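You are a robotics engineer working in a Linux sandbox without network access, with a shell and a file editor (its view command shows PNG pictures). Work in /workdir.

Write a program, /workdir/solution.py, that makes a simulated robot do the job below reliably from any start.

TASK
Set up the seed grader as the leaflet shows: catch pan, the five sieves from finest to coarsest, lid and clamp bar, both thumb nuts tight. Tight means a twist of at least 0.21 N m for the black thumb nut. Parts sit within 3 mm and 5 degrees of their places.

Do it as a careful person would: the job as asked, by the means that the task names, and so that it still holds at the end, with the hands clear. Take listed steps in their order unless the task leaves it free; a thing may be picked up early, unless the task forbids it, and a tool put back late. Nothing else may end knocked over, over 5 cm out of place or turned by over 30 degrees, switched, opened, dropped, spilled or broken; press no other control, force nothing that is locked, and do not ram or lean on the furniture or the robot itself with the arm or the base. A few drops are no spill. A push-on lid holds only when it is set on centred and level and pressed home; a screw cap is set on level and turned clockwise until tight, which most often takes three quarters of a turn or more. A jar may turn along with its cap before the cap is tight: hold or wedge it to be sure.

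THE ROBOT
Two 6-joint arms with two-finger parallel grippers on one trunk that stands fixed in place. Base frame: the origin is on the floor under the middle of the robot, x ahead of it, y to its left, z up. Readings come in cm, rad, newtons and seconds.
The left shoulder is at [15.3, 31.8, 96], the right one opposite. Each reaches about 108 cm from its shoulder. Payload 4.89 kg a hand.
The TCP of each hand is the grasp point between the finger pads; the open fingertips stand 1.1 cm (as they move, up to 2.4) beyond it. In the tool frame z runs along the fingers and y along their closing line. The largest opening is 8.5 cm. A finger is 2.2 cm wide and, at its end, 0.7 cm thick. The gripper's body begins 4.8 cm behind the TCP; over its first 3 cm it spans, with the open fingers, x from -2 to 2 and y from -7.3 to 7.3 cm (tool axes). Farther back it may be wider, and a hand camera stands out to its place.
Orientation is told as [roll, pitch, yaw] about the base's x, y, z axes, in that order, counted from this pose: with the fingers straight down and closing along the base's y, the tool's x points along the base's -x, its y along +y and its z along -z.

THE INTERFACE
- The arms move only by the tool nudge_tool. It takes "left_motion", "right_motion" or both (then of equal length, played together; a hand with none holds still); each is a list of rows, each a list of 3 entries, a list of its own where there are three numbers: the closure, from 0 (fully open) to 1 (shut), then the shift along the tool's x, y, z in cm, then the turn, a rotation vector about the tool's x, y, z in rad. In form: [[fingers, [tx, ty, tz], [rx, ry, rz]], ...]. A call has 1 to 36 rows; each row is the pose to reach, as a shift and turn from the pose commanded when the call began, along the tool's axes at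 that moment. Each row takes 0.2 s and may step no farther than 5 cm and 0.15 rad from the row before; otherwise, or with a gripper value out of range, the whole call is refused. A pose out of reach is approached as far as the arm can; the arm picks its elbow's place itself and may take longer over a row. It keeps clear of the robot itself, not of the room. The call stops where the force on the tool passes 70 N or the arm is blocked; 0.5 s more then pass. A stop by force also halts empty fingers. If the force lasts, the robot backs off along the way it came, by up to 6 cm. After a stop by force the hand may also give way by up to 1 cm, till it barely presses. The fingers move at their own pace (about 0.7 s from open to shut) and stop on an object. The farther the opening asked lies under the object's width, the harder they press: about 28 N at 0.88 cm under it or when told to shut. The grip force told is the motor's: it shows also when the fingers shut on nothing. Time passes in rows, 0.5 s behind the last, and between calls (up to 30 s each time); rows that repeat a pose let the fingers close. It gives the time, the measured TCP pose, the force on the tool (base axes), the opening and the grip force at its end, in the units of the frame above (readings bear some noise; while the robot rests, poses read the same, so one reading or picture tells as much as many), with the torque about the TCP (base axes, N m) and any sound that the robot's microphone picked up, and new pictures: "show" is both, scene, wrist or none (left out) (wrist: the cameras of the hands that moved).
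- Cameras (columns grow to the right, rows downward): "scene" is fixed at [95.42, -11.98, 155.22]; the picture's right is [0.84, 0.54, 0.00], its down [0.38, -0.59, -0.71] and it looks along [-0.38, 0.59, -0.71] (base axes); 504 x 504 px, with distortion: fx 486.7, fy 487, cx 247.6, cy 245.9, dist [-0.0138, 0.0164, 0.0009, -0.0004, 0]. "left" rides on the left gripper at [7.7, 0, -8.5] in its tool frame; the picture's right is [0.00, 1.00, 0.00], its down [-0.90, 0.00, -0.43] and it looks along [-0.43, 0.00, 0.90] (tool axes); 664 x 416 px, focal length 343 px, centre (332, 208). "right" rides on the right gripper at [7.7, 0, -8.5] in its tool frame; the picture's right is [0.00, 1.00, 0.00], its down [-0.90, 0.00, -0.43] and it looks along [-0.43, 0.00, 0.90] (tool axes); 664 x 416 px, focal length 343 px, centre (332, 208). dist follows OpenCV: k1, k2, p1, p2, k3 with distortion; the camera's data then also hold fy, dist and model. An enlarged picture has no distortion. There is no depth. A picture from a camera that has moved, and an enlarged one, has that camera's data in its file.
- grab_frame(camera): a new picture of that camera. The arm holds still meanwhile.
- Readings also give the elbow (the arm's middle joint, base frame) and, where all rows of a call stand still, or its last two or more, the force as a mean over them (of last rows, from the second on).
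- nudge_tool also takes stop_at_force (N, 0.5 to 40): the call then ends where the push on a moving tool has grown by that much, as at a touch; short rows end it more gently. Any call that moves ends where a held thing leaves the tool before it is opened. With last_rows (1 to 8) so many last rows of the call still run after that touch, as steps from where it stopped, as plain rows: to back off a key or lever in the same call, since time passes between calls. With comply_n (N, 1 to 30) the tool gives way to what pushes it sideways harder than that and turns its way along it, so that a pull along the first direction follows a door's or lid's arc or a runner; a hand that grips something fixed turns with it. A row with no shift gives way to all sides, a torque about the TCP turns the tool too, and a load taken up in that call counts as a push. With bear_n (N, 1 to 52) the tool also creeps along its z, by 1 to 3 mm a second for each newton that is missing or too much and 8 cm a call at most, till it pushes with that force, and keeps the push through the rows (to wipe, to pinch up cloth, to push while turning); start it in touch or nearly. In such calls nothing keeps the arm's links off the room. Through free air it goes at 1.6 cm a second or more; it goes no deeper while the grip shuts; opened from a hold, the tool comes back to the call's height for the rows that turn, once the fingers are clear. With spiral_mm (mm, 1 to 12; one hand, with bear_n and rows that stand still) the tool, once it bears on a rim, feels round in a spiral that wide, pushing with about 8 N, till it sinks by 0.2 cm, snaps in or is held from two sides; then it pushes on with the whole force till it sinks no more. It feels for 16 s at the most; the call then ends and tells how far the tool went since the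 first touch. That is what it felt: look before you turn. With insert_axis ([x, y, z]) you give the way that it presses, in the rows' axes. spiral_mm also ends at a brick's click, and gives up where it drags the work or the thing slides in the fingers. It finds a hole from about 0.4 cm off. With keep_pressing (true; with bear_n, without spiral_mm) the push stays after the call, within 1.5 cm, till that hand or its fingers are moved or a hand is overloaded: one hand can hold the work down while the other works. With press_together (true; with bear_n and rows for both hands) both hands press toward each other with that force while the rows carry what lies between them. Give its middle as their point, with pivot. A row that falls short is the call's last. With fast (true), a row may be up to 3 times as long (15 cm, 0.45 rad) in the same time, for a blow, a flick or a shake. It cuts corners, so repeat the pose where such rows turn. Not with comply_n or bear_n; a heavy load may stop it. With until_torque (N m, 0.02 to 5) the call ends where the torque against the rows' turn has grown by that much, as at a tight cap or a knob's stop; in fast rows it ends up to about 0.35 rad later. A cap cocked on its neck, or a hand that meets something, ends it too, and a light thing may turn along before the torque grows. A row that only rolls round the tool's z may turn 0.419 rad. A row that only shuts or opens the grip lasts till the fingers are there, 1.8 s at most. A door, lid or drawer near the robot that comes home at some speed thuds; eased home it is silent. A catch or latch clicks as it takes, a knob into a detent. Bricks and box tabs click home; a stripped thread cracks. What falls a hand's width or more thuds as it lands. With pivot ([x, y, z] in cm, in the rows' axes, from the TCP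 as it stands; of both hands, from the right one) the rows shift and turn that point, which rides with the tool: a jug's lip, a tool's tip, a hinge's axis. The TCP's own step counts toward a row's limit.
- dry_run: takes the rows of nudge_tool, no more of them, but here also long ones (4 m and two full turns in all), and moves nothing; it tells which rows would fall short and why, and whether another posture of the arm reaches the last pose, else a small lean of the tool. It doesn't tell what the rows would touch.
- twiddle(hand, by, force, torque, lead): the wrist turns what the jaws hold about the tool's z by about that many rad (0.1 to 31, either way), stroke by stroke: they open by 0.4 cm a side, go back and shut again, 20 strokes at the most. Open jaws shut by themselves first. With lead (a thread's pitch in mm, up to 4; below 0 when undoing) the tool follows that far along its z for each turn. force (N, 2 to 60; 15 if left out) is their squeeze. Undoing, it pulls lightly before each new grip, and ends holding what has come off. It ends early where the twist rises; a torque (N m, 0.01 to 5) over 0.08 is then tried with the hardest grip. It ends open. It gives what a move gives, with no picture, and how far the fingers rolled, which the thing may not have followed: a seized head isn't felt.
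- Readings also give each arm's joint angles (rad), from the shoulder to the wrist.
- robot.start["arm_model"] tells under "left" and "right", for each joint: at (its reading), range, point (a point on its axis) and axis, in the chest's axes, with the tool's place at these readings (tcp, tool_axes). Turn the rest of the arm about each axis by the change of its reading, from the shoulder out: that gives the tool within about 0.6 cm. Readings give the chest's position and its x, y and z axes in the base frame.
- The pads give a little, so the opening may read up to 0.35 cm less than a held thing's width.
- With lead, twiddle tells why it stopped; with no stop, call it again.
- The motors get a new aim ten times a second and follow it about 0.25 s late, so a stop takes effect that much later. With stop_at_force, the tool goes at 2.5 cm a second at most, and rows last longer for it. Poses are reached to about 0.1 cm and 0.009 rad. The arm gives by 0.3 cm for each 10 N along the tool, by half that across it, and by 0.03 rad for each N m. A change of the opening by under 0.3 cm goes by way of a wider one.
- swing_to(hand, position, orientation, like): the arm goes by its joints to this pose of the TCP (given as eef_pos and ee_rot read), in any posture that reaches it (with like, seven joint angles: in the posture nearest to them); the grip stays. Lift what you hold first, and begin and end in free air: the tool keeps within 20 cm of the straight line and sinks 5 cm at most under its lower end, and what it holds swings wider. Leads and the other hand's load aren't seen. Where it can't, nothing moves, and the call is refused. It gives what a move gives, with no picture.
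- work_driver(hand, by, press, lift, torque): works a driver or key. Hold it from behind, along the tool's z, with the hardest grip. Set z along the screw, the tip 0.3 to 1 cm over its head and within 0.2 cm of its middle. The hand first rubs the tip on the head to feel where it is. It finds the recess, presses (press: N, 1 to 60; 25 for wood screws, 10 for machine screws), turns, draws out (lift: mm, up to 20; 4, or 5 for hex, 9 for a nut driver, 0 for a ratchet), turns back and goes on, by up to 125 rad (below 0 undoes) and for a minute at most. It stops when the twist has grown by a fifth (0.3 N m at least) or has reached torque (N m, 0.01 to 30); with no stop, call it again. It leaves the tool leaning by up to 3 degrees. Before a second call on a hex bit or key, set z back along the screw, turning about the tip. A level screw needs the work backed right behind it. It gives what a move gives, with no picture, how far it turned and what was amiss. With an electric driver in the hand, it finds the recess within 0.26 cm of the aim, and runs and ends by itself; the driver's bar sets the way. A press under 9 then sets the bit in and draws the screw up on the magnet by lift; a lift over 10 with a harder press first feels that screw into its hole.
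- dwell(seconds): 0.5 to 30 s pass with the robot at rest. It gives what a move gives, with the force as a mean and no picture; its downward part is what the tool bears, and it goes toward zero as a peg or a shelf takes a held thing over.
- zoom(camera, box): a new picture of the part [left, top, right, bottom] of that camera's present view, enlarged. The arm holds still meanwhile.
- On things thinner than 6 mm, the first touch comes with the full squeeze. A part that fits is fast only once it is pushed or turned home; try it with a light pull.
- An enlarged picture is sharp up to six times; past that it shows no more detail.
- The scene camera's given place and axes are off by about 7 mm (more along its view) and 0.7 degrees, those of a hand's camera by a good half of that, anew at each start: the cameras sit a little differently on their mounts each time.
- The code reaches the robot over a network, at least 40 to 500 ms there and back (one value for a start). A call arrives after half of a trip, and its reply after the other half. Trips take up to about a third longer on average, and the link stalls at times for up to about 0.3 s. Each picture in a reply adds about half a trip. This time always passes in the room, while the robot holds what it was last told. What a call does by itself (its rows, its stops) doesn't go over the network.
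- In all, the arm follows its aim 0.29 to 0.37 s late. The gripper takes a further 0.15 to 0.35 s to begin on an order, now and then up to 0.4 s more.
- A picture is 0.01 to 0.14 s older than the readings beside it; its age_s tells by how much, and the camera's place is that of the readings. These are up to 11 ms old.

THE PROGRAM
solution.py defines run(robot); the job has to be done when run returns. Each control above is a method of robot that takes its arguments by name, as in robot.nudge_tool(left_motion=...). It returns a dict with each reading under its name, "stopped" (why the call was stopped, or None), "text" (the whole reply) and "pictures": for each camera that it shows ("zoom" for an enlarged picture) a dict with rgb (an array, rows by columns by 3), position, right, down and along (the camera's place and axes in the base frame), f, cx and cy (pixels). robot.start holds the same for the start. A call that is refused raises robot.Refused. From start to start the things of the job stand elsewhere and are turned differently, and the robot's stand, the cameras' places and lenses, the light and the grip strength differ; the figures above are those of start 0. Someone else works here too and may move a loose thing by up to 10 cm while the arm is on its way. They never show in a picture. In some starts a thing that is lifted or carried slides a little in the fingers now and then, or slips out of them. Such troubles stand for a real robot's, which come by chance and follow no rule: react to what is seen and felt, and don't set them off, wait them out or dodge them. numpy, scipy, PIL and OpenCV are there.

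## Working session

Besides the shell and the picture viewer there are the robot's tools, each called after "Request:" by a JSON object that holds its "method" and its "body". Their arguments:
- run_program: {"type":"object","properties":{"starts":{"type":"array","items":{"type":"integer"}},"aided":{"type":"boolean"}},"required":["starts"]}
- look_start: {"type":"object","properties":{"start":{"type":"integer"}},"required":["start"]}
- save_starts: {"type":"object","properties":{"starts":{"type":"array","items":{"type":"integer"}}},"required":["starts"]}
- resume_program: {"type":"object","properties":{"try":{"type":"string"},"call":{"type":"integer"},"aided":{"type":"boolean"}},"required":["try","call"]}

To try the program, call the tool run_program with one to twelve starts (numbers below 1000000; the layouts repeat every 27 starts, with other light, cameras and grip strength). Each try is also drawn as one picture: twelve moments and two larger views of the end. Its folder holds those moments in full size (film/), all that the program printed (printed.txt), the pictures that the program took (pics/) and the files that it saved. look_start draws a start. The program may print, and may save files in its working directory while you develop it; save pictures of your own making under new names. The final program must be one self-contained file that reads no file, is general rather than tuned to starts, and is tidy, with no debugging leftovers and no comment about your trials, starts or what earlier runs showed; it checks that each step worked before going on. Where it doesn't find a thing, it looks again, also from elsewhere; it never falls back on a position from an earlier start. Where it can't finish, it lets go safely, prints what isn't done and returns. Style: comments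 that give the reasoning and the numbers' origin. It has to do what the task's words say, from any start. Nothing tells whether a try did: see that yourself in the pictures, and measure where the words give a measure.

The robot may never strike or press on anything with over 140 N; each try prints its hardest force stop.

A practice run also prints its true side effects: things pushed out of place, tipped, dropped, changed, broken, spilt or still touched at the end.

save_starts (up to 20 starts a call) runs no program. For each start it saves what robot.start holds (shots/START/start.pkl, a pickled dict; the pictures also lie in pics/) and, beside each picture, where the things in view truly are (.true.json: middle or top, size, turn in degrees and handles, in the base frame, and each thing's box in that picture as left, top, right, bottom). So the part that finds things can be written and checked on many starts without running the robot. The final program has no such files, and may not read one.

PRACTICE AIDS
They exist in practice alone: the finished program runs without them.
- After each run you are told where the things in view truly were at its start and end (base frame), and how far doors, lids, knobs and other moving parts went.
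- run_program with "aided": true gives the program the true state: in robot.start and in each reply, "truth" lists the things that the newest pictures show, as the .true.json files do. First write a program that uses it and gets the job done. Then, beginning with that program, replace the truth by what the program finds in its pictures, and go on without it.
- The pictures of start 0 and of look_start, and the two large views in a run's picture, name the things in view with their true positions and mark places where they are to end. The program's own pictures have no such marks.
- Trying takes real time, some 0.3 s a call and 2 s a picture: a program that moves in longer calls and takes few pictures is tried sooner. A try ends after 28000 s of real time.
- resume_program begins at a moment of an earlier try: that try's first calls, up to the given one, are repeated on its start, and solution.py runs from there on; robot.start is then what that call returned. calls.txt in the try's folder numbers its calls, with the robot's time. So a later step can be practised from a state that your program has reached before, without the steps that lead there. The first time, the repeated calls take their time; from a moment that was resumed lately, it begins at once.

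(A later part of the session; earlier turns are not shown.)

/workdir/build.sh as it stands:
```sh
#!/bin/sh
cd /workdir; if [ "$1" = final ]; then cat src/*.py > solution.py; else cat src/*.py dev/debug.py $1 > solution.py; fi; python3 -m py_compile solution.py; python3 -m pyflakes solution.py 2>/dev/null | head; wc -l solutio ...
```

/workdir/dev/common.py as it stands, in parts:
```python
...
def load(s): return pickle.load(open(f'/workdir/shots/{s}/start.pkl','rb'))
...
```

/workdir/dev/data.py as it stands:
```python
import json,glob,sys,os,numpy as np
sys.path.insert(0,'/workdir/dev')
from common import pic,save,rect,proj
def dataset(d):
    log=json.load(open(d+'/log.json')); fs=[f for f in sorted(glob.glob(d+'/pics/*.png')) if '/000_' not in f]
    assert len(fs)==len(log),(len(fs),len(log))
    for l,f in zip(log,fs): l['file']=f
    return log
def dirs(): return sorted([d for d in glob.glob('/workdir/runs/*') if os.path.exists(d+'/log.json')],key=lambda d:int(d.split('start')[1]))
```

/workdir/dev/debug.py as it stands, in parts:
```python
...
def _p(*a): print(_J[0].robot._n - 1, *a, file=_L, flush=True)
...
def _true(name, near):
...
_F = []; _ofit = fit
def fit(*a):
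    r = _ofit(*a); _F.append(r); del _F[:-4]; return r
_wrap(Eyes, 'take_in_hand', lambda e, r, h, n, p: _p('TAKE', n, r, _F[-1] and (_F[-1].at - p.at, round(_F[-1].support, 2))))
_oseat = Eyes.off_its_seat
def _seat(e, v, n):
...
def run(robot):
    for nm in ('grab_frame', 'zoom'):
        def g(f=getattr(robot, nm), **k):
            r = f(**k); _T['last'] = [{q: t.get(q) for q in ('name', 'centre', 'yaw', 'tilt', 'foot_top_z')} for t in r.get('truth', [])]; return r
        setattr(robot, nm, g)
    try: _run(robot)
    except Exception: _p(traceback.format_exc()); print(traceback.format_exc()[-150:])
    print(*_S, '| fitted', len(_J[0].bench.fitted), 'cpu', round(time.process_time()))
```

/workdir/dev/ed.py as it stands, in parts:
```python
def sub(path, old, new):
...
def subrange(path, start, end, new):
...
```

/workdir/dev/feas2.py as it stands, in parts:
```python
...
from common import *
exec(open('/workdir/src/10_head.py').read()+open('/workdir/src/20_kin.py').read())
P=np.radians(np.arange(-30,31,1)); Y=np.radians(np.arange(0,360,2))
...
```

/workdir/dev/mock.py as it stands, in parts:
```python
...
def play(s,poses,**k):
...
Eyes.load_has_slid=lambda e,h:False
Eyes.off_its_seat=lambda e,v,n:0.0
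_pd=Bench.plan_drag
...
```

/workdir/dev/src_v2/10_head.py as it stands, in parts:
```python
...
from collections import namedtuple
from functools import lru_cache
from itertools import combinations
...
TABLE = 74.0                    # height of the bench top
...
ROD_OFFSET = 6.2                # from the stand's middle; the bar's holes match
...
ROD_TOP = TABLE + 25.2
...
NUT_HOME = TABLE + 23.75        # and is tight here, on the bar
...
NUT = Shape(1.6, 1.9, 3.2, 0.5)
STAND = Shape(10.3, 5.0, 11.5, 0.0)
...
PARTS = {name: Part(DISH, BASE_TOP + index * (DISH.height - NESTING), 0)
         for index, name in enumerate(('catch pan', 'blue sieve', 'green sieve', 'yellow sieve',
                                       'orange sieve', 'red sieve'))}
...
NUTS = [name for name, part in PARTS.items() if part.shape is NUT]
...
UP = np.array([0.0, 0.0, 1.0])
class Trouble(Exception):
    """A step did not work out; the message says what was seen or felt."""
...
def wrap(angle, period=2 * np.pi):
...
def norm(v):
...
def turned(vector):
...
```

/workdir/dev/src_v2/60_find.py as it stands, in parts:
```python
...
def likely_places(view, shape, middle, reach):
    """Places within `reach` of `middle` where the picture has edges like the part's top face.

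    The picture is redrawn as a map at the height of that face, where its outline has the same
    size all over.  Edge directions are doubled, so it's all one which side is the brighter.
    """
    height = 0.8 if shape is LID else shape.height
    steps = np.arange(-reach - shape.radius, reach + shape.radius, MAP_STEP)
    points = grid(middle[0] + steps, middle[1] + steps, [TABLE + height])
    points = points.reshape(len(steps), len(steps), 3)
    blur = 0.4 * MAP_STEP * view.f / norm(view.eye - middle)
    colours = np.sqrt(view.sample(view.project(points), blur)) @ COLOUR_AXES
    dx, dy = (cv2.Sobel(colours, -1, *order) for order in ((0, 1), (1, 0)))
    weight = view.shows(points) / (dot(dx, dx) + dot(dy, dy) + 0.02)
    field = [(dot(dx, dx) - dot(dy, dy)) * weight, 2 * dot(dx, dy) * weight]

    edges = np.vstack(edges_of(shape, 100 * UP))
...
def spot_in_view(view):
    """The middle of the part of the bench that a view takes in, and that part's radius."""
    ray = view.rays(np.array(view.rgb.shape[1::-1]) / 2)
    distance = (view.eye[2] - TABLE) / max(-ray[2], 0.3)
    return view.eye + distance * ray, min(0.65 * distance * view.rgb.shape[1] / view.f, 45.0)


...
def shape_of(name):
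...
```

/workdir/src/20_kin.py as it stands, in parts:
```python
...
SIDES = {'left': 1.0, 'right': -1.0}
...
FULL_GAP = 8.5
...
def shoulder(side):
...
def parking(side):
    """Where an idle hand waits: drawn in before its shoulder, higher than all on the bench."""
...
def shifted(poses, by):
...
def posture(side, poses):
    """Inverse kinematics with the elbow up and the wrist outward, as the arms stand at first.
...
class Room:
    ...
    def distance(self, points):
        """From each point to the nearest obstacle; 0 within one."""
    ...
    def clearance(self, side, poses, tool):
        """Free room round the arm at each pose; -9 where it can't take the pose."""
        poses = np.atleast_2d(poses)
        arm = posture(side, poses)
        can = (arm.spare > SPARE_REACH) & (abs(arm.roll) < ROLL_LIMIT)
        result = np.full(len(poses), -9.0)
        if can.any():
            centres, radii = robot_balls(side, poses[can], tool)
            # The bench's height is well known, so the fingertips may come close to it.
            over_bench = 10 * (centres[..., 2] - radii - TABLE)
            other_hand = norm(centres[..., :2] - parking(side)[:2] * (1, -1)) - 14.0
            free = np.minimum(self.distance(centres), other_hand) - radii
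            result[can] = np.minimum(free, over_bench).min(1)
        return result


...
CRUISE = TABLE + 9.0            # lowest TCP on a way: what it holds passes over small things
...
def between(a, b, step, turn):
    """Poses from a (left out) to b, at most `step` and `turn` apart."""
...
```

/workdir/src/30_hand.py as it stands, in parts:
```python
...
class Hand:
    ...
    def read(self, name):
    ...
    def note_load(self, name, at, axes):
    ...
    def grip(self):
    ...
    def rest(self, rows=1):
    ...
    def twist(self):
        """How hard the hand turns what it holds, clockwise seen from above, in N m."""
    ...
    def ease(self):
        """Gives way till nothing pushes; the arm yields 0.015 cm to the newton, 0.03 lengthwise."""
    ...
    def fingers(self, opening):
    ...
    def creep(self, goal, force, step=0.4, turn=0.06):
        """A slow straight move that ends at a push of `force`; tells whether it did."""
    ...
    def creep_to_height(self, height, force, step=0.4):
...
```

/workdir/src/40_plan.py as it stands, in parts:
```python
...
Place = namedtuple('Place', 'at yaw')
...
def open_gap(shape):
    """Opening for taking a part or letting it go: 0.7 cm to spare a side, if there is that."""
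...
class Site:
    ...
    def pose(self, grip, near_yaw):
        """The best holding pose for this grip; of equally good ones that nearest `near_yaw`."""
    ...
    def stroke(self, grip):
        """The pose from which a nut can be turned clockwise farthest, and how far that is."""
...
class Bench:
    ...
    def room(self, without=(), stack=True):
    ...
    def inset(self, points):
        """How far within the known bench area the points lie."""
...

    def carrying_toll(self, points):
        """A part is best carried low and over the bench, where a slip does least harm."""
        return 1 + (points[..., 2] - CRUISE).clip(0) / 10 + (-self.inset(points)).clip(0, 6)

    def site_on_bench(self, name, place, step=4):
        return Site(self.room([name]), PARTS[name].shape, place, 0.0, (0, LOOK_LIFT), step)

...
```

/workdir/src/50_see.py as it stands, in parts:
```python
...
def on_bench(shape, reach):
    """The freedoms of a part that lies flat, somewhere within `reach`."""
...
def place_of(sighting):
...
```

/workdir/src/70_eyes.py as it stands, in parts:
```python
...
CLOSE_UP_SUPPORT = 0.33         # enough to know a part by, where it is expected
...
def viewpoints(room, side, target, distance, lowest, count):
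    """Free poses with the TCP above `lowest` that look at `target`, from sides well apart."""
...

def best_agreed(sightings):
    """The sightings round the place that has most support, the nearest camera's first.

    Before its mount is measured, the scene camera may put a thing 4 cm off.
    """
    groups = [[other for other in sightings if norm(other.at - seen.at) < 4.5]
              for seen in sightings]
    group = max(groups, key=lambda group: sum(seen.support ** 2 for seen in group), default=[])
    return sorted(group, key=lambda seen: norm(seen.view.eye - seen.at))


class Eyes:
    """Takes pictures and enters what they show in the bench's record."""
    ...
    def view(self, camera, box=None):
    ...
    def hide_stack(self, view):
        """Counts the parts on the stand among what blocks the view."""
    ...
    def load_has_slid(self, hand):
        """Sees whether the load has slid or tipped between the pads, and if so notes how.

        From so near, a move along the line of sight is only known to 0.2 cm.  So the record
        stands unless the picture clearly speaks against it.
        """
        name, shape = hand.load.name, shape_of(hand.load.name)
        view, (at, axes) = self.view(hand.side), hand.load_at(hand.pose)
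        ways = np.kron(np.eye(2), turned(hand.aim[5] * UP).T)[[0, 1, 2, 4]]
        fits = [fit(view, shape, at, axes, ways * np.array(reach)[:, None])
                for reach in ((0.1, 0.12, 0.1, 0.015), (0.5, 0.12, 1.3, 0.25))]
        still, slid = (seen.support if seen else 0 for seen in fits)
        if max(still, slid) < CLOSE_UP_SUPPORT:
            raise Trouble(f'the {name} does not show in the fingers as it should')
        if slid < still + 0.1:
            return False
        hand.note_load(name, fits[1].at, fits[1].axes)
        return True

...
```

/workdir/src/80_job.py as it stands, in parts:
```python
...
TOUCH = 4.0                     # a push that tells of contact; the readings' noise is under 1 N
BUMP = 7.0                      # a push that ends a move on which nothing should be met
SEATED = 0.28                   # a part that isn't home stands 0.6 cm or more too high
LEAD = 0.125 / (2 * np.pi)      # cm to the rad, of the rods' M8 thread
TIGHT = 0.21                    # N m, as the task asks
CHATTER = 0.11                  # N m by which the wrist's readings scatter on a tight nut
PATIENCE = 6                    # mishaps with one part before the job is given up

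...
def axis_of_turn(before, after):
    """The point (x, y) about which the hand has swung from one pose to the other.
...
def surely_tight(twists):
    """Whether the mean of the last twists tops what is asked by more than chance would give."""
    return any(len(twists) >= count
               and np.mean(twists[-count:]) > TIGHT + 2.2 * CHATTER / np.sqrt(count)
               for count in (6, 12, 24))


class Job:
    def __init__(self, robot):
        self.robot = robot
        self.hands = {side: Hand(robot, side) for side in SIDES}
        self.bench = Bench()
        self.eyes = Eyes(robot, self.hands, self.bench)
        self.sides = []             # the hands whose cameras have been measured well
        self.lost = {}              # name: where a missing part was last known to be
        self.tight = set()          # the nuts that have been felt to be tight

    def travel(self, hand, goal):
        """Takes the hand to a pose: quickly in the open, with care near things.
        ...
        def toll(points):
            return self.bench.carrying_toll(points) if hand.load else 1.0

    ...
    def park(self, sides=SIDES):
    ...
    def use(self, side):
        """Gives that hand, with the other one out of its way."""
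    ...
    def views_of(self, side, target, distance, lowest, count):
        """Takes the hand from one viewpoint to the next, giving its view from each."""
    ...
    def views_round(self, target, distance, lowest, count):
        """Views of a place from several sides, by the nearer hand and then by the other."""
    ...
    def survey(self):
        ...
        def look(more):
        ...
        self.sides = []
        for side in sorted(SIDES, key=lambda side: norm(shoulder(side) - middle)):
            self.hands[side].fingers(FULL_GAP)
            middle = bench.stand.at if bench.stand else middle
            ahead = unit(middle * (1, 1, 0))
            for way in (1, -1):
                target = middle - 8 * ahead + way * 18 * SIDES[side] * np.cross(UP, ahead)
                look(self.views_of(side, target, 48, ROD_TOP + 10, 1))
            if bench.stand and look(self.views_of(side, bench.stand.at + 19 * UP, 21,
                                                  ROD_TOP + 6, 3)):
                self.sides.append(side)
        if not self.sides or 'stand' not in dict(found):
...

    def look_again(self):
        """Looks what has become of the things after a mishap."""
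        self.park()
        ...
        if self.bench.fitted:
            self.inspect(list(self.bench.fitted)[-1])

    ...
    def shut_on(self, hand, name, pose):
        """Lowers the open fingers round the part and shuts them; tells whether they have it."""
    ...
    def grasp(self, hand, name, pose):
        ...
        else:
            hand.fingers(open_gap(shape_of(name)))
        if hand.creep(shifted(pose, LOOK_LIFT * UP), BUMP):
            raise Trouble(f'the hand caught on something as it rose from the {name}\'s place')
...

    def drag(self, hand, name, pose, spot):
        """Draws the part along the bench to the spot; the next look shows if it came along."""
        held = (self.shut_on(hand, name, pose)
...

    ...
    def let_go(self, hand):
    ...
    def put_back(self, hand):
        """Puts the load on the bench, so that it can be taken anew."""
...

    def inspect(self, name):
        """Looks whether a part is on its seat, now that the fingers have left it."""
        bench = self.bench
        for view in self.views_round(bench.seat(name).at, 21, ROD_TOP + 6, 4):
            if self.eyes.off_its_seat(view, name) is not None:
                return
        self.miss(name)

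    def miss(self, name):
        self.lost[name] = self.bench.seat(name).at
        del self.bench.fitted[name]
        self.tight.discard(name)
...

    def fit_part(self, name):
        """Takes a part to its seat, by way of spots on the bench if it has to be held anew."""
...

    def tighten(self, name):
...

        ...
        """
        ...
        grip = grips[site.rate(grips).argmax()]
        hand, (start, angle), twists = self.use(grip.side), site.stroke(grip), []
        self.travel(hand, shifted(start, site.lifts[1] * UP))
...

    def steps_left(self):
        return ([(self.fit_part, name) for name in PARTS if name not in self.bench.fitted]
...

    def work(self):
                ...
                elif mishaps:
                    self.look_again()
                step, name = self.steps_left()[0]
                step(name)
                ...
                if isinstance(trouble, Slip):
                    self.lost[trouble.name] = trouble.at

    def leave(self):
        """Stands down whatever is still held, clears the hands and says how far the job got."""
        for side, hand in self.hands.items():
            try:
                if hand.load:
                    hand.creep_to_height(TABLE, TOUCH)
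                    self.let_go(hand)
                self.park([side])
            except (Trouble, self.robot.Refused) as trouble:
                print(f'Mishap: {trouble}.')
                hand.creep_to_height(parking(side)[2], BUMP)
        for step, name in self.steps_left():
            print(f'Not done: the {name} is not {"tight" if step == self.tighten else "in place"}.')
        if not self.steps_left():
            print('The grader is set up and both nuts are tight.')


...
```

View /tmp/a.png

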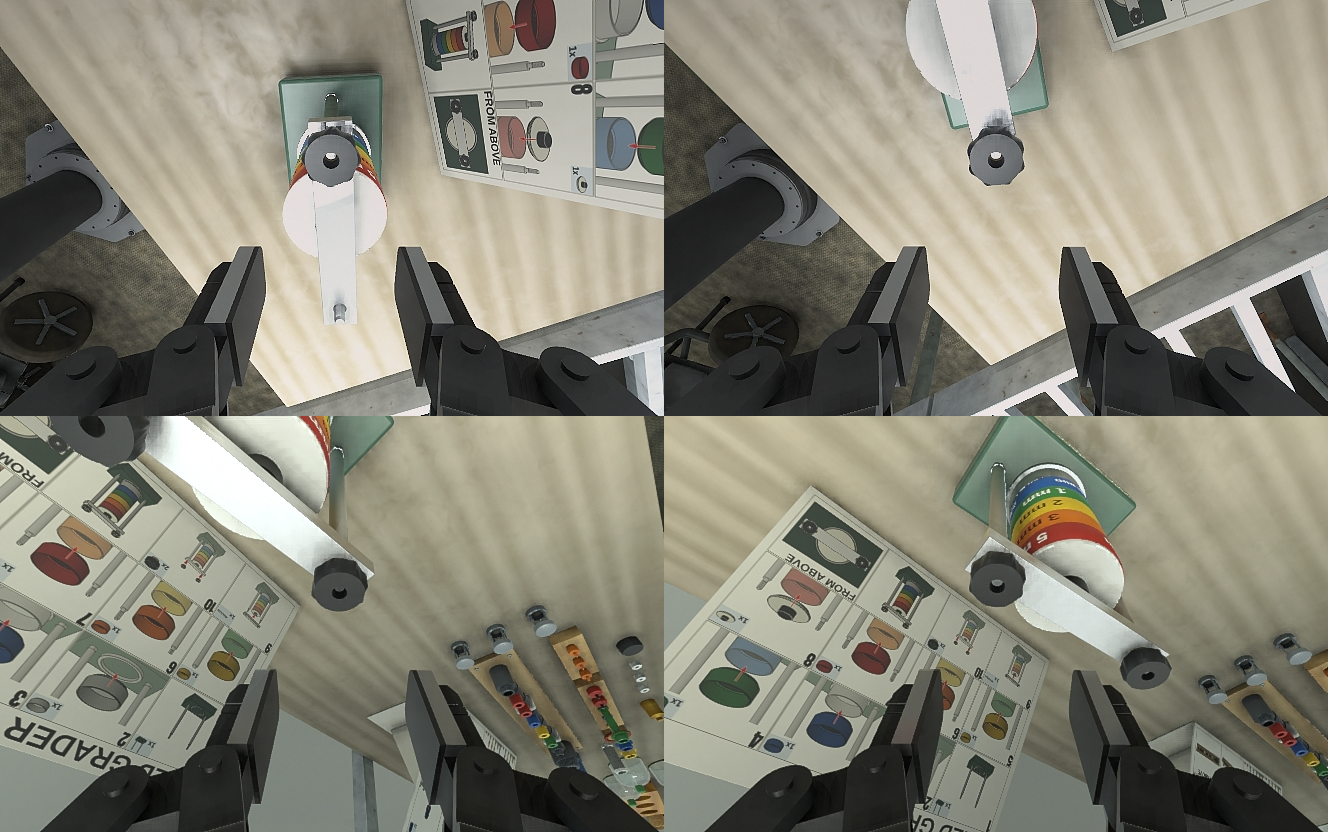

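```bash
cd /workdir; cp -r src dev/src_v3; cat > /tmp/e.py <<'E'
exec(open('dev/ed.py').read())
f='src/20_kin.py'
sub(f,'''            other_hand = norm(centres[..., :2] - parking(side)[:2] * (1, -1)) - 14.0
            free = np.minimum(self.distance(centres), other_hand) - radii
''','''            # The other arm is parked: it lies within 14 cm of the line back from its hand.
            ahead, aside, _ = np.moveaxis(centres - parking(side)[:3] * (1, -1, 1), -1, 0)
            other_arm = np.hypot(ahead.clip(0), aside) - 14.0
            free = np.minimum(self.distance(centres), other_arm) - radii
''')
f='src/40_plan.py'
subrange(f,"    def carrying_toll","    def site_on_bench",'''    def carrying_toll(self, shape, points):
        """A part is best carried low and over bare bench, where a slip does least harm."""
        below = points * (1, 1, 0) + TABLE * UP
        return (1 + (points[..., 2] - CRUISE).clip(0) / 5 + (-self.inset(points)).clip(0, 6)
                + (shape.radius + 1.5 - self.room().distance(below)).clip(0, 2))

''')
f='src/60_find.py'
sub(f,"[TABLE + height])","[middle[2] + height])")
sub(f,"    return view.eye + distance * ray, min(0.65 * distance * view.rgb.shape[1] / view.f, 45.0)",
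"""    middle = np.append((view.eye + distance * ray)[:2], TABLE)
    return middle, min(0.65 * distance * view.rgb.shape[1] / view.f, 45.0)""")
f='src/70_eyes.py'
subrange(f,"        fits = [fit(view, shape, at, axes, ways",None,'''        fits = [fit(view, shape, at, axes, ways * np.array(reach)[:, None]) for reach in
                ((0.1, 0.12, 0.1, 0.015), (0.3, 0.12, 0.45, 0.08), (0.5, 0.12, 1.3, 0.25))]
        slid = best_of(fits, max(CLOSE_UP_SUPPORT, fits[0].support + 0.1 if fits[0] else 0))
        if slid:
            hand.note_load(name, slid.at, slid.axes)
        return bool(slid)

    def shows_seated(self, view, name):
        """Whether the view shows the part on its seat.

        The stand isn't fixed, and turns a little as a nut is tightened.  So its place is checked
        too: by its own edges or, once the stack hides them, by the two nuts.
        """
        bench = self.bench

        def seen_near(shape, place):
            places = [place] + (likely_places(view, NUT, place.at, 3.0) if shape is NUT else [])
            seen = best_of([fit(view, shape, at, turned(yaw * UP), on_bench(shape, 0.7))
                            for at, yaw in places], 0.45 if shape is NUT else CLOSE_UP_SUPPORT)
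            return seen and place_of(seen)

        part, stand = seen_near(shape_of(name), bench.seat(name)), None
        if all(nut in bench.fitted for nut in NUTS):
            a, b = (seen_near(NUT, bench.seat(nut)) for nut in NUTS)
            if not (a and b and abs(norm((a.at - b.at)[:2]) - 2 * ROD_OFFSET) < 0.4):
                return False
            stand = Place((a.at + b.at) / 2, np.arctan2(*(a.at - b.at)[1::-1]))
        elif 'clamp bar' not in bench.fitted:
            self.hide_stack(view)
            stand = seen_near(STAND, bench.stand)
        # One picture is good to 0.2 cm; the first look, from all sides, is better than that.
        if stand and (norm((stand.at - bench.stand.at)[:2])
                      + ROD_OFFSET * abs(wrap(stand.yaw - bench.stand.yaw))) > 0.2:
            bench.stand = Place(np.append(stand.at[:2], TABLE), stand.yaw)
        return bool(part) and norm(part.at - bench.seat(name).at) < 0.5
''')
sub(f,'''def best_agreed(''','''def best_of(fits, least):
    """The sighting with most support, if that is more than `least`; else None."""
    return max((seen for seen in fits if seen and seen.support > least),
               key=lambda seen: seen.support, default=None)


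def best_agreed(''')
f='src/80_job.py'
sub(f,'''TIGHT = 0.21                    # N m, as the task asks
CHATTER = 0.11                  # N m by which the wrist's readings scatter on a tight nut
''','''TIGHT = 0.21                    # N m, as the task asks
CHATTER = 0.06                  # N m by which the wrist's readings scatter on a tight nut
''')
subrange(f,'''    """Whether the mean of the last twists''','\n\nclass Job','''    """Whether the mean of the last four twists tops what is asked by twice its own error."""
    return len(twists) >= 4 and np.mean(twists[-4:]) > TIGHT + CHATTER
''')
sub(f,"return self.bench.carrying_toll(points) if hand.load else 1.0","return self.bench.carrying_toll(shape_of(hand.load.name), points) if hand.load else 1.0")
sub(f,'''        self.sides = []
        for side in sorted(SIDES, key=lambda side: norm(shoulder(side) - middle)):
            self.hands[side].fingers(FULL_GAP)
            middle = bench.stand.at if bench.stand else middle
''','''        self.sides, close_by = [], (21, ROD_TOP + 6, 3)
        middle = bench.stand.at if bench.stand else middle
        for side in sorted(SIDES, key=lambda side: norm(shoulder(side) - middle)):
            middle = bench.stand.at if bench.stand else middle
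            if self.sides and not viewpoints(bench.room(), side, middle + 19 * UP, *close_by):
                continue
            self.hands[side].fingers(FULL_GAP)
''')
sub(f,'''            if bench.stand and look(self.views_of(side, bench.stand.at + 19 * UP, 21,
                                                  ROD_TOP + 6, 3)):
''','''            if bench.stand and look(self.views_of(side, bench.stand.at + 19 * UP, *close_by)):
''')
sub(f,'''    def look_again(self):
        """Looks what has become of the things after a mishap."""''','''    def look_again(self, name):
        """Looks what has become of the things after a mishap with that part."""''')
sub(f,"            self.inspect(list(self.bench.fitted)[-1])","            self.inspect(name if name in self.bench.fitted else list(self.bench.fitted)[-1])")
subrange(f,'''        """Draws the part along the bench''','''        hand.fingers(open_gap(shape_of(name)))
        hand.creep(shifted(hand.aim''','''        """Takes the part to the spot just above the bench; the next look shows if it came along.

        The canted pads tip it, which brings its edge 0.3 cm down.
        """
        end = shifted(pose, spot.at - self.bench.loose[name].at)
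        held = self.shut_on(hand, name, pose) and not any(
            hand.creep(shifted(corner, 0.6 * UP), BUMP) for corner in (pose, end))
        if held:
            hand.creep(shifted(end, 0.3 * UP), TOUCH)
''')
subrange(f,"    def inspect(self","    def fit_part",'''    def inspect(self, name):
        """Looks whether a part is on its seat; if not, it is to be taken again and set anew."""
        bench, seat = self.bench, self.bench.seat(name)
        views = self.views_round(np.append(bench.stand.at[:2], seat.at[2]), 21, ROD_TOP + 6, 4)
        if not any(self.eyes.shows_seated(view, name) for view in views):
            if bench.fitted[name] == PARTS[name].level:     # else it is a nut on its thread
                bench.loose[name] = seat
                del bench.fitted[name]
            raise Trouble(f'the {name} does not show on its seat')

''')
subrange(f,"        hand, (start, angle), twists =","    def steps_left",'''        hand, (start, angle) = self.use(grip.side), site.stroke(grip)
        above, twists = shifted(start, site.lifts[1] * UP), []
        self.travel(hand, above)
        hand.fingers(open_gap(NUT))
        while not surely_tight(twists):
            if bench.fitted[name] < NUT_HOME - 0.35 or len(twists) > 40:
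                raise Trouble(f'the {name} does not get tight')
            if not hand.creep(start, BUMP, 0.2, 0.12):
                hand.fingers(0)
            if abs(hand.gap - NUT.width) > 0.35:
                hand.fingers(open_gap(NUT))
                hand.creep_to_height(above[2], 2 * BUMP)
                raise Trouble(f'the fingers did not get round the {name}')
            hand.ease()
            # 0.06 cm down is a push of 2 N, which makes the thread take.
            held, begin = hand.pose, np.append(hand.aim[:2], start[2:]) - (0, 0, 0.06, 0, 0, 0)
            end = begin - (0, 0, LEAD * angle, 0, 0, angle)
            stiff = hand.play(between(begin, end, 1, 0.1), until_torque=0.25)
            sunk, axis = LEAD * (held[5] - hand.pose[5]), axis_of_turn(held, hand.pose)
            bench.fitted[name] -= sunk
            start = np.array([*axis, start[2] - sunk, *start[3:]])
            # The twist builds up over half a radian, and can only be read at rest.  The pads slip
            # on the lobes at 0.35 to 0.5 N m, so the thread can't be overdone.
            while stiff and hand.aim[5] > end[5] + 3 * NOTCH and not surely_tight(twists):
                hand.play([hand.aim - (0, 0, 0, 0, 0, NOTCH)] * 3)
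                twists.append(hand.twist())
            if surely_tight(twists):        # and a little more, for good measure
                hand.play([hand.aim - (0, 0, 0, 0, 0, count * NOTCH) for count in (1, 2, 2)])
            hand.fingers(open_gap(NUT))
        if bench.fitted[name] > NUT_HOME + SEATED:
            raise Trouble(f'the {name} jams before it is down on the bar')
        self.tight.add(name)
        self.inspect(name)

''')
sub(f,"PATIENCE = 6 ","NOTCH = 0.05                    # rad between two readings: a rise of 0.04 N m\nPATIENCE = 6 ")
sub(f,"                    self.look_again()\n","                    self.look_again(self.steps_left()[0][1])\n")
sub(f,'''                    self.lost[trouble.name] = trouble.at
''','''                    self.lost[trouble.name], seat = trouble.at, self.bench.seat(trouble.name)
                    if norm((trouble.at - seat.at)[:2]) < 1:        # it will have fallen home
                        self.bench.loose[trouble.name] = seat
''')
subrange(f,"    def leave(self)","        for step, name in self.steps_left():\n            print",'''    def leave(self):
        """Stands down whatever is still held, clears the hands and says how far the job got."""
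        for side, hand in self.hands.items():
            try:
                if hand.load:
                    self.put_back(hand)
                self.park([side])
            except (Trouble, self.robot.Refused) as trouble:
                print(f'Mishap: {trouble}.')
                with suppress(Trouble):
                    if hand.load:
                        hand.creep_to_height(TABLE, TOUCH)
                        self.let_go(hand)
                hand.creep_to_height(parking(side)[2], BUMP)
''')
sub('src/10_head.py',"from functools","from contextlib import suppress\nfrom functools")
f='dev/debug.py'
subrange(f,"_oseat = Eyes","_ofh =",'''_oseat = Eyes.shows_seated
def _seat(e, v, n):
    b = e.bench; old = b.stand; _F.clear(); r = _oseat(e, v, n)
    t = _true(n, b.seat(n).at); ts = _true('stand', b.stand.at)
    if b.stand is not old: _S.append('stand%.2f/%.0f' % (norm(b.stand.at - old.at), np.degrees(wrap(b.stand.yaw - old.yaw))))
    if not r: _S.append('?')
    _p('SEAT', n, r, _F[0] and _F[0].at - b.seat(n).at, np.array([f.support if f else -1 for f in _F]), 'true', t and np.array(t['centre']) - b.seat(n).at - shape_of(n).height / 2 * UP, t and t['tilt'],
       'stand', (b.stand.at - old.at)[:2], np.degrees(wrap(b.stand.yaw - old.yaw)).round(1), 'true-now', ts and (np.array(ts['centre'][:2]) - b.stand.at[:2], round(wrap(ts['yaw'] - np.degrees(b.stand.yaw), 180), 1)))
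    return r
Eyes.shows_seated = _seat
''')
sub(f,"del _F[:-4]","del _F[:-30]")
sub(f,"'cpu', round(time.process_time()))","'cpu', round(time.process_time()), 'MB', __import__('resource').getrusage(0).ru_maxrss // 1024)")
sub('dev/mock.py',"Eyes.off_its_seat=lambda e,v,n:0.0","Eyes.shows_seated=lambda e,v,n:True")
E
python3 /tmp/e.py; ./build.sh; (python3 dev/mock.py 0 2 4 6 8 10 12 14 16 18 20 22 24 26 > /tmp/m1 & python3 dev/mock.py 1 3 5 7 9 11 13 15 17 19 21 23 25 > /tmp/m2; wait); cat /tmp/m1 /tmp/m2 | cut -c1-170
```

```text
1883 solution.py
0 cpu 4 t 853 cat23/22s blu16/39s gre15/23s yel13/22s ora2/21s red4/15s lid3/16s cla6/22s fir4/16s sec4/17s
2 cpu 4 t 882 REACH(-4.14,0.70) cat15/18s blu14/40s gre13/23s yel8/42s ora8/19s red6/19s lid5/19s cla6/18s fir4/17s sec4/14s
4 cpu 7 t 994 cat20/45s blu18/20s gre17/40s yel15/23s ora7/40s red4/17s lid4/16s cla6/22s fir4/15s sec4/17s
6 cpu 6 t 973 cat22/20s blu14/24s gre14/40s yel15/23s ora6/35s red5/19s lid4/16s cla6/19s fir4/16s sec4/17s
8 cpu 6 t 947 cat22/18s blu15/22s gre14/39s yel14/24s ora13/40s red5/18s lid4/16s cla6/18s fir4/15s sec4/15s
10 cpu 6 t 1039 cat22/27s blu14/23s gre20/40s yel6/22s ora6/38s red6/18s lid4/16s cla6/29s fir4/17s sec4/19s
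12 cpu 5 t 860 REACH(-0.24,1.54) cat22/18s blu14/21s gre17/24s yel15/41s ora3/21s red5/21s lid7/20s cla6/18s fir4/17s sec4/15s
14 cpu 6 t 970 cat22/25s blu14/24s gre14/40s yel14/24s ora6/36s red6/19s lid4/16s cla6/21s fir4/16s sec4/16s
16 cpu 5 t 1031 cat11/40s blu3/20s gre8/36s yel8/20s ora7/16s red5/16s lid7/19s cla6/18s fir4/21s sec4/16s
DRAG clamp bar Place(at=array([80.5, -7. , 74. ]), yaw=np.float64(-1.5707963267948966)) (Grip(side='right', pitch=np.float64(0.24434609527920614), offset=6.0, height=np.f
18 cpu 5 t 1049 cat23/28s blu14/24s gre11/39s yel7/21s ora6/35s red5/16s lid4/16s cla6/18s fir4/15s sec4/16s
20 cpu 5 t 1030 cat11/44s blu10/19s gre3/23s yel7/20s ora6/40s red5/17s lid4/16s cla6/20s fir4/19s sec4/16s
22 cpu 5 t 896 cat23/20s blu24/53s gre12/24s yel15/42s ora6/16s red6/17s lid5/18s cla6/24s fir4/16s sec4/19s
24 cpu 6 t 1051 cat21/48s blu22/22s gre14/44s yel15/22s ora7/36s red6/19s lid4/16s cla6/19s fir4/18s sec4/15s
26 cpu 6 t 1064 cat21/48s blu19/27s gre16/44s yel16/24s ora21/39s red5/17s lid5/16s cla6/30s fir4/17s sec4/18s
1 cpu 5 t 1040 cat20/49s blu13/26s gre14/40s yel7/21s ora12/18s red14/21s lid8/20s cla6/19s fir4/15s sec4/16s
3 cpu 6 t 1004 cat22/41s blu20/26s gre18/42s yel15/24s ora7/37s red5/19s lid5/16s cla6/18s fir4/15s sec4/16s
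5 cpu 5 t 889 cat23/27s blu21/24s gre19/42s yel9/21s ora2/21s red6/16s lid4/16s cla6/20s fir4/17s sec4/15s
DRAG second nut Place(at=array([97.4, -2.9, 74. ]), yaw=np.float64(-3.001966313430247)) (Grip(side='left', pitch=np.float64(-0.5235987755982988), offset=0.0, height=np.fl
7 cpu 7 t 1060 cat14/36s blu14/24s gre14/40s yel15/23s ora6/35s red6/15s lid4/16s cla6/19s fir4/14s sec4/18s
9 cpu 6 t 991 cat15/26s blu14/23s gre17/44s yel14/26s ora8/22s red5/20s lid5/19s cla6/22s fir4/15s sec4/15s
11 cpu 6 t 1017 cat21/29s blu14/22s gre17/42s yel9/20s ora3/37s red10/22s lid5/19s cla6/18s fir4/15s sec4/15s
13 cpu 6 t 1049 cat14/41s blu19/21s gre16/42s yel7/18s ora7/39s red6/17s lid5/19s cla6/19s fir4/16s sec4/15s
15 cpu 5 t 854 cat23/17s blu15/21s gre17/24s yel15/45s ora7/18s red6/19s lid5/17s cla6/19s fir4/18s sec4/17s
17 cpu 6 t 965 cat20/40s blu20/22s gre13/41s yel13/26s ora9/20s red4/16s lid4/20s cla6/18s fir4/18s sec4/18s
19 cpu 6 t 1073 cat25/48s blu14/23s gre14/41s yel7/20s ora7/38s red6/16s lid5/16s cla6/18s fir4/16s sec4/15s
21 cpu 5 t 898 REACH(-0.46,0.76) cat23/25s blu24/49s gre14/23s yel15/40s ora12/20s red10/20s lid7/19s cla6/19s fir4/15s sec4/15s
23 cpu 5 t 962 cat22/27s blu14/24s gre17/42s yel14/23s ora6/15s red6/20s lid4/18s cla6/19s fir4/15s sec6/18s
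25 cpu 6 t 987 cat13/23s blu16/26s gre17/49s yel8/19s ora7/40s red7/18s lid7/17s cla6/23s fir4/15s sec4/19s
```

```bash
cd /workdir; cat > dev/t.py <<'E'
from lib import *
from common import load
for s in range(40):
    st=load(s)
    for k in SIDES:
        p=np.concatenate([st[k+'_eef_pos'],st[k+'_ee_rot']]); a=posture(k,p)
        if a.spare[0]<1 or abs(a.roll[0]-st[k+'_joint angles'][6])>0.1: print(s,k,p,a.spare,a.roll,st[k+'_joint angles'])
E
python3 dev/t.py
```

```text
0 right [ 55.9    4.11 105.33   0.     0.     0.  ] [15.91] [-0.55] [0.548, 0.431, 0.0, 1.271, 1.7, 1.571, 0.548]
1 right [ 53.27 -41.7  104.11   0.     0.     0.  ] [13.33] [0.28] [-0.281, -0.059, 0.0, 1.892, 1.831, 1.571, -0.281]
2 left [ 35.62  50.   105.62   0.     0.     0.  ] [-4.4] [-0.72] [-0.716, -0.531, 0.0, 2.173, 1.642, 1.571, -0.716]
2 right [ 47.15   5.2  110.43   0.     0.     0.  ] [17.59] [-0.64] [0.639, 0.286, 0.0, 1.339, 1.625, 1.571, 0.637]
3 right [ 56.91 -47.12 105.01   0.     0.     0.  ] [17.38] [0.37] [-0.365, 0.03, 0.0, 1.778, 1.81, 1.571, -0.365]
4 right [ 51.2  -44.38 103.17   0.     0.     0.  ] [11.23] [0.35] [-0.353, -0.105, 0.0, 1.957, 1.852, 1.571, -0.353]
5 right [ 48.7  -48.94 103.98   0.     0.     0.  ] [9.13] [0.48] [-0.476, -0.161, 0.0, 1.983, 1.822, 1.571, -0.476]
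6 right [ 46.76 -43.24 109.13   0.     0.     0.  ] [6.51] [0.37] [-0.365, -0.25, 0.0, 1.92, 1.669, 1.571, -0.365]
7 right [ 51.   -38.05 104.84  -0.    -0.     0.  ] [11.1] [0.21] [-0.211, -0.117, 0.0, 1.925, 1.81, 1.573, -0.211]
8 right [ 51.19 -41.53 106.79   0.     0.     0.  ] [11.16] [0.29] [-0.291, -0.127, 0.0, 1.881, 1.754, 1.571, -0.291]
9 right [ 51.57 -41.81 104.26   0.     0.     0.  ] [11.56] [0.29] [-0.295, -0.103, 0.0, 1.927, 1.824, 1.571, -0.295]
10 right [ 56.1  -47.36 106.14   0.     0.     0.  ] [16.57] [0.38] [-0.377, 0.005, 0.0, 1.775, 1.78, 1.571, -0.377]
11 right [ 57.08 -48.17 100.83   0.     0.    -0.  ] [17.68] [0.38] [-0.384, 0.066, 0.0, 1.852, 1.92, 1.571, -0.382]
12 right [ 55.69   6.59 104.28   0.     0.     0.  ] [15.09] [-0.58] [0.579, 0.471, 0.0, 1.237, 1.71, 1.571, 0.579]
13 right [ 56.13 -38.62 104.99  -0.     0.     0.  ] [16.43] [0.2] [-0.201, 0.009, 0.0, 1.803, 1.812, 1.573, -0.201]
14 right [ 56.19 -42.9  107.31   0.     0.     0.  ] [16.38] [0.29] [-0.288, -0.003, 0.0, 1.754, 1.751, 1.571, -0.288]
15 right [ 38.23   6.6  109.28   0.    -0.     0.  ] [21.81] [-0.75] [0.754, 0.185, 0.0, 1.496, 1.682, 1.571, 0.752]
16 right [ 58.84 -53.16 105.83   0.     0.    -0.  ] [20.32] [0.46] [-0.459, 0.094, 0.0, 1.689, 1.785, 1.571, -0.457]
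17 right [ 60.94 -47.45 107.65   0.     0.     0.  ] [21.56] [0.34] [-0.344, 0.115, 0.0, 1.62, 1.733, 1.571, -0.344]
18 right [ 61.57 -45.98 101.88   0.     0.    -0.  ] [22.08] [0.31] [-0.314, 0.159, 0.0, 1.721, 1.88, 1.571, -0.312]
19 right [ 47.98 -35.69 109.97   0.     0.     0.  ] [8.28] [0.17] [-0.171, -0.208, 0.0, 1.866, 1.658, 1.571, -0.171]
20 right [ 68.78 -38.22 106.42  -0.     0.     0.  ] [19.69] [0.15] [-0.154, 0.304, 0.0, 1.419, 1.723, 1.573, -0.154]
21 left [ 37.99  54.26 100.81   0.     0.     0.  ] [-0.49] [-0.77] [-0.768, -0.394, 0.0, 2.229, 1.836, 1.571, -0.768]
21 right [ 46.98   6.36 111.23   0.     0.     0.  ] [16.48] [-0.65] [0.654, 0.305, 0.0, 1.293, 1.599, 1.571, 0.654]
22 right [ 56.03  -0.18 109.11   0.     0.     0.  ] [16.22] [-0.49] [0.489, 0.353, 0.0, 1.283, 1.635, 1.571, 0.489]
23 right [ 53.22 -39.29 108.68   0.     0.     0.  ] [13.36] [0.23] [-0.23, -0.082, 0.0, 1.792, 1.71, 1.571, -0.23]
24 right [ 68.74 -42.23 101.9    0.     0.     0.  ] [22.23] [0.22] [-0.218, 0.321, 0.0, 1.513, 1.834, 1.571, -0.218]
25 right [ 51.46 -52.85 103.8    0.     0.     0.  ] [12.77] [0.53] [-0.525, -0.072, 0.0, 1.911, 1.84, 1.571, -0.525]
26 right [ 62.5  -41.95 110.36   0.     0.     0.  ] [22.52] [0.24] [-0.239, 0.138, 0.0, 1.524, 1.662, 1.571, -0.239]
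27 left [ 32.78  51.05 110.57   0.     0.     0.  ] [-7.11] [-0.82] [-0.819, -0.604, 0.0, 2.077, 1.475, 1.571, -0.819]
27 right [ 47.24   3.98 108.44   0.     0.     0.  ] [19.47] [-0.62] [0.621, 0.271, 0.0, 1.412, 1.682, 1.571, 0.621]
28 right [ 65.66 -38.3  103.05  -0.     0.     0.  ] [24.21] [0.16] [-0.162, 0.246, 0.0, 1.583, 1.829, 1.573, -0.162]
29 right [ 55.98   2.07 107.78   0.     0.     0.  ] [15.75] [-0.52] [0.52, 0.391, 0.0, 1.264, 1.655, 1.571, 0.52]
30 right [ 60.67 -47.17 108.48   0.     0.     0.  ] [21.25] [0.34] [-0.34, 0.105, 0.0, 1.609, 1.714, 1.571, -0.34]
31 right [ 54.93 -44.23 100.65   0.     0.     0.  ] [15.11] [0.32] [-0.323, 0.009, 0.0, 1.918, 1.927, 1.571, -0.323]
32 right [ 45.21 -42.46 102.35   0.     0.     0.  ] [4.85] [0.36] [-0.36, -0.26, 0.0, 2.103, 1.843, 1.571, -0.36]
33 right [ 55.82 -52.02 106.93   0.     0.     0.  ] [17.02] [0.47] [-0.466, 0.012, 0.0, 1.747, 1.759, 1.571, -0.464]
34 right [ 54.93 -35.41 103.39   0.     0.     0.  ] [15.52] [0.14] [-0.141, -0.003, 0.0, 1.857, 1.854, 1.571, -0.141]
35 right [ 65.93 -42.36 108.06   0.     0.     0.  ] [21.21] [0.23] [-0.232, 0.227, 0.0, 1.475, 1.703, 1.571, -0.232]
36 right [ 52.42 -43.46 102.51   0.     0.     0.  ] [12.47] [0.32] [-0.323, -0.07, 0.0, 1.943, 1.874, 1.571, -0.323]
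37 right [ 54.22 -42.09 109.54   0.     0.     0.  ] [14.32] [0.28] [-0.284, -0.061, 0.0, 1.752, 1.691, 1.571, -0.284]
38 right [ 62.24 -39.01 107.75  -0.     0.     0.  ] [22.7] [0.19] [-0.187, 0.141, 0.0, 1.587, 1.728, 1.573, -0.185]
39 right [ 47.4    0.77 110.38   0.     0.     0.  ] [20.12] [-0.57] [0.574, 0.211, 0.0, 1.435, 1.648, 1.571, 0.574]
```

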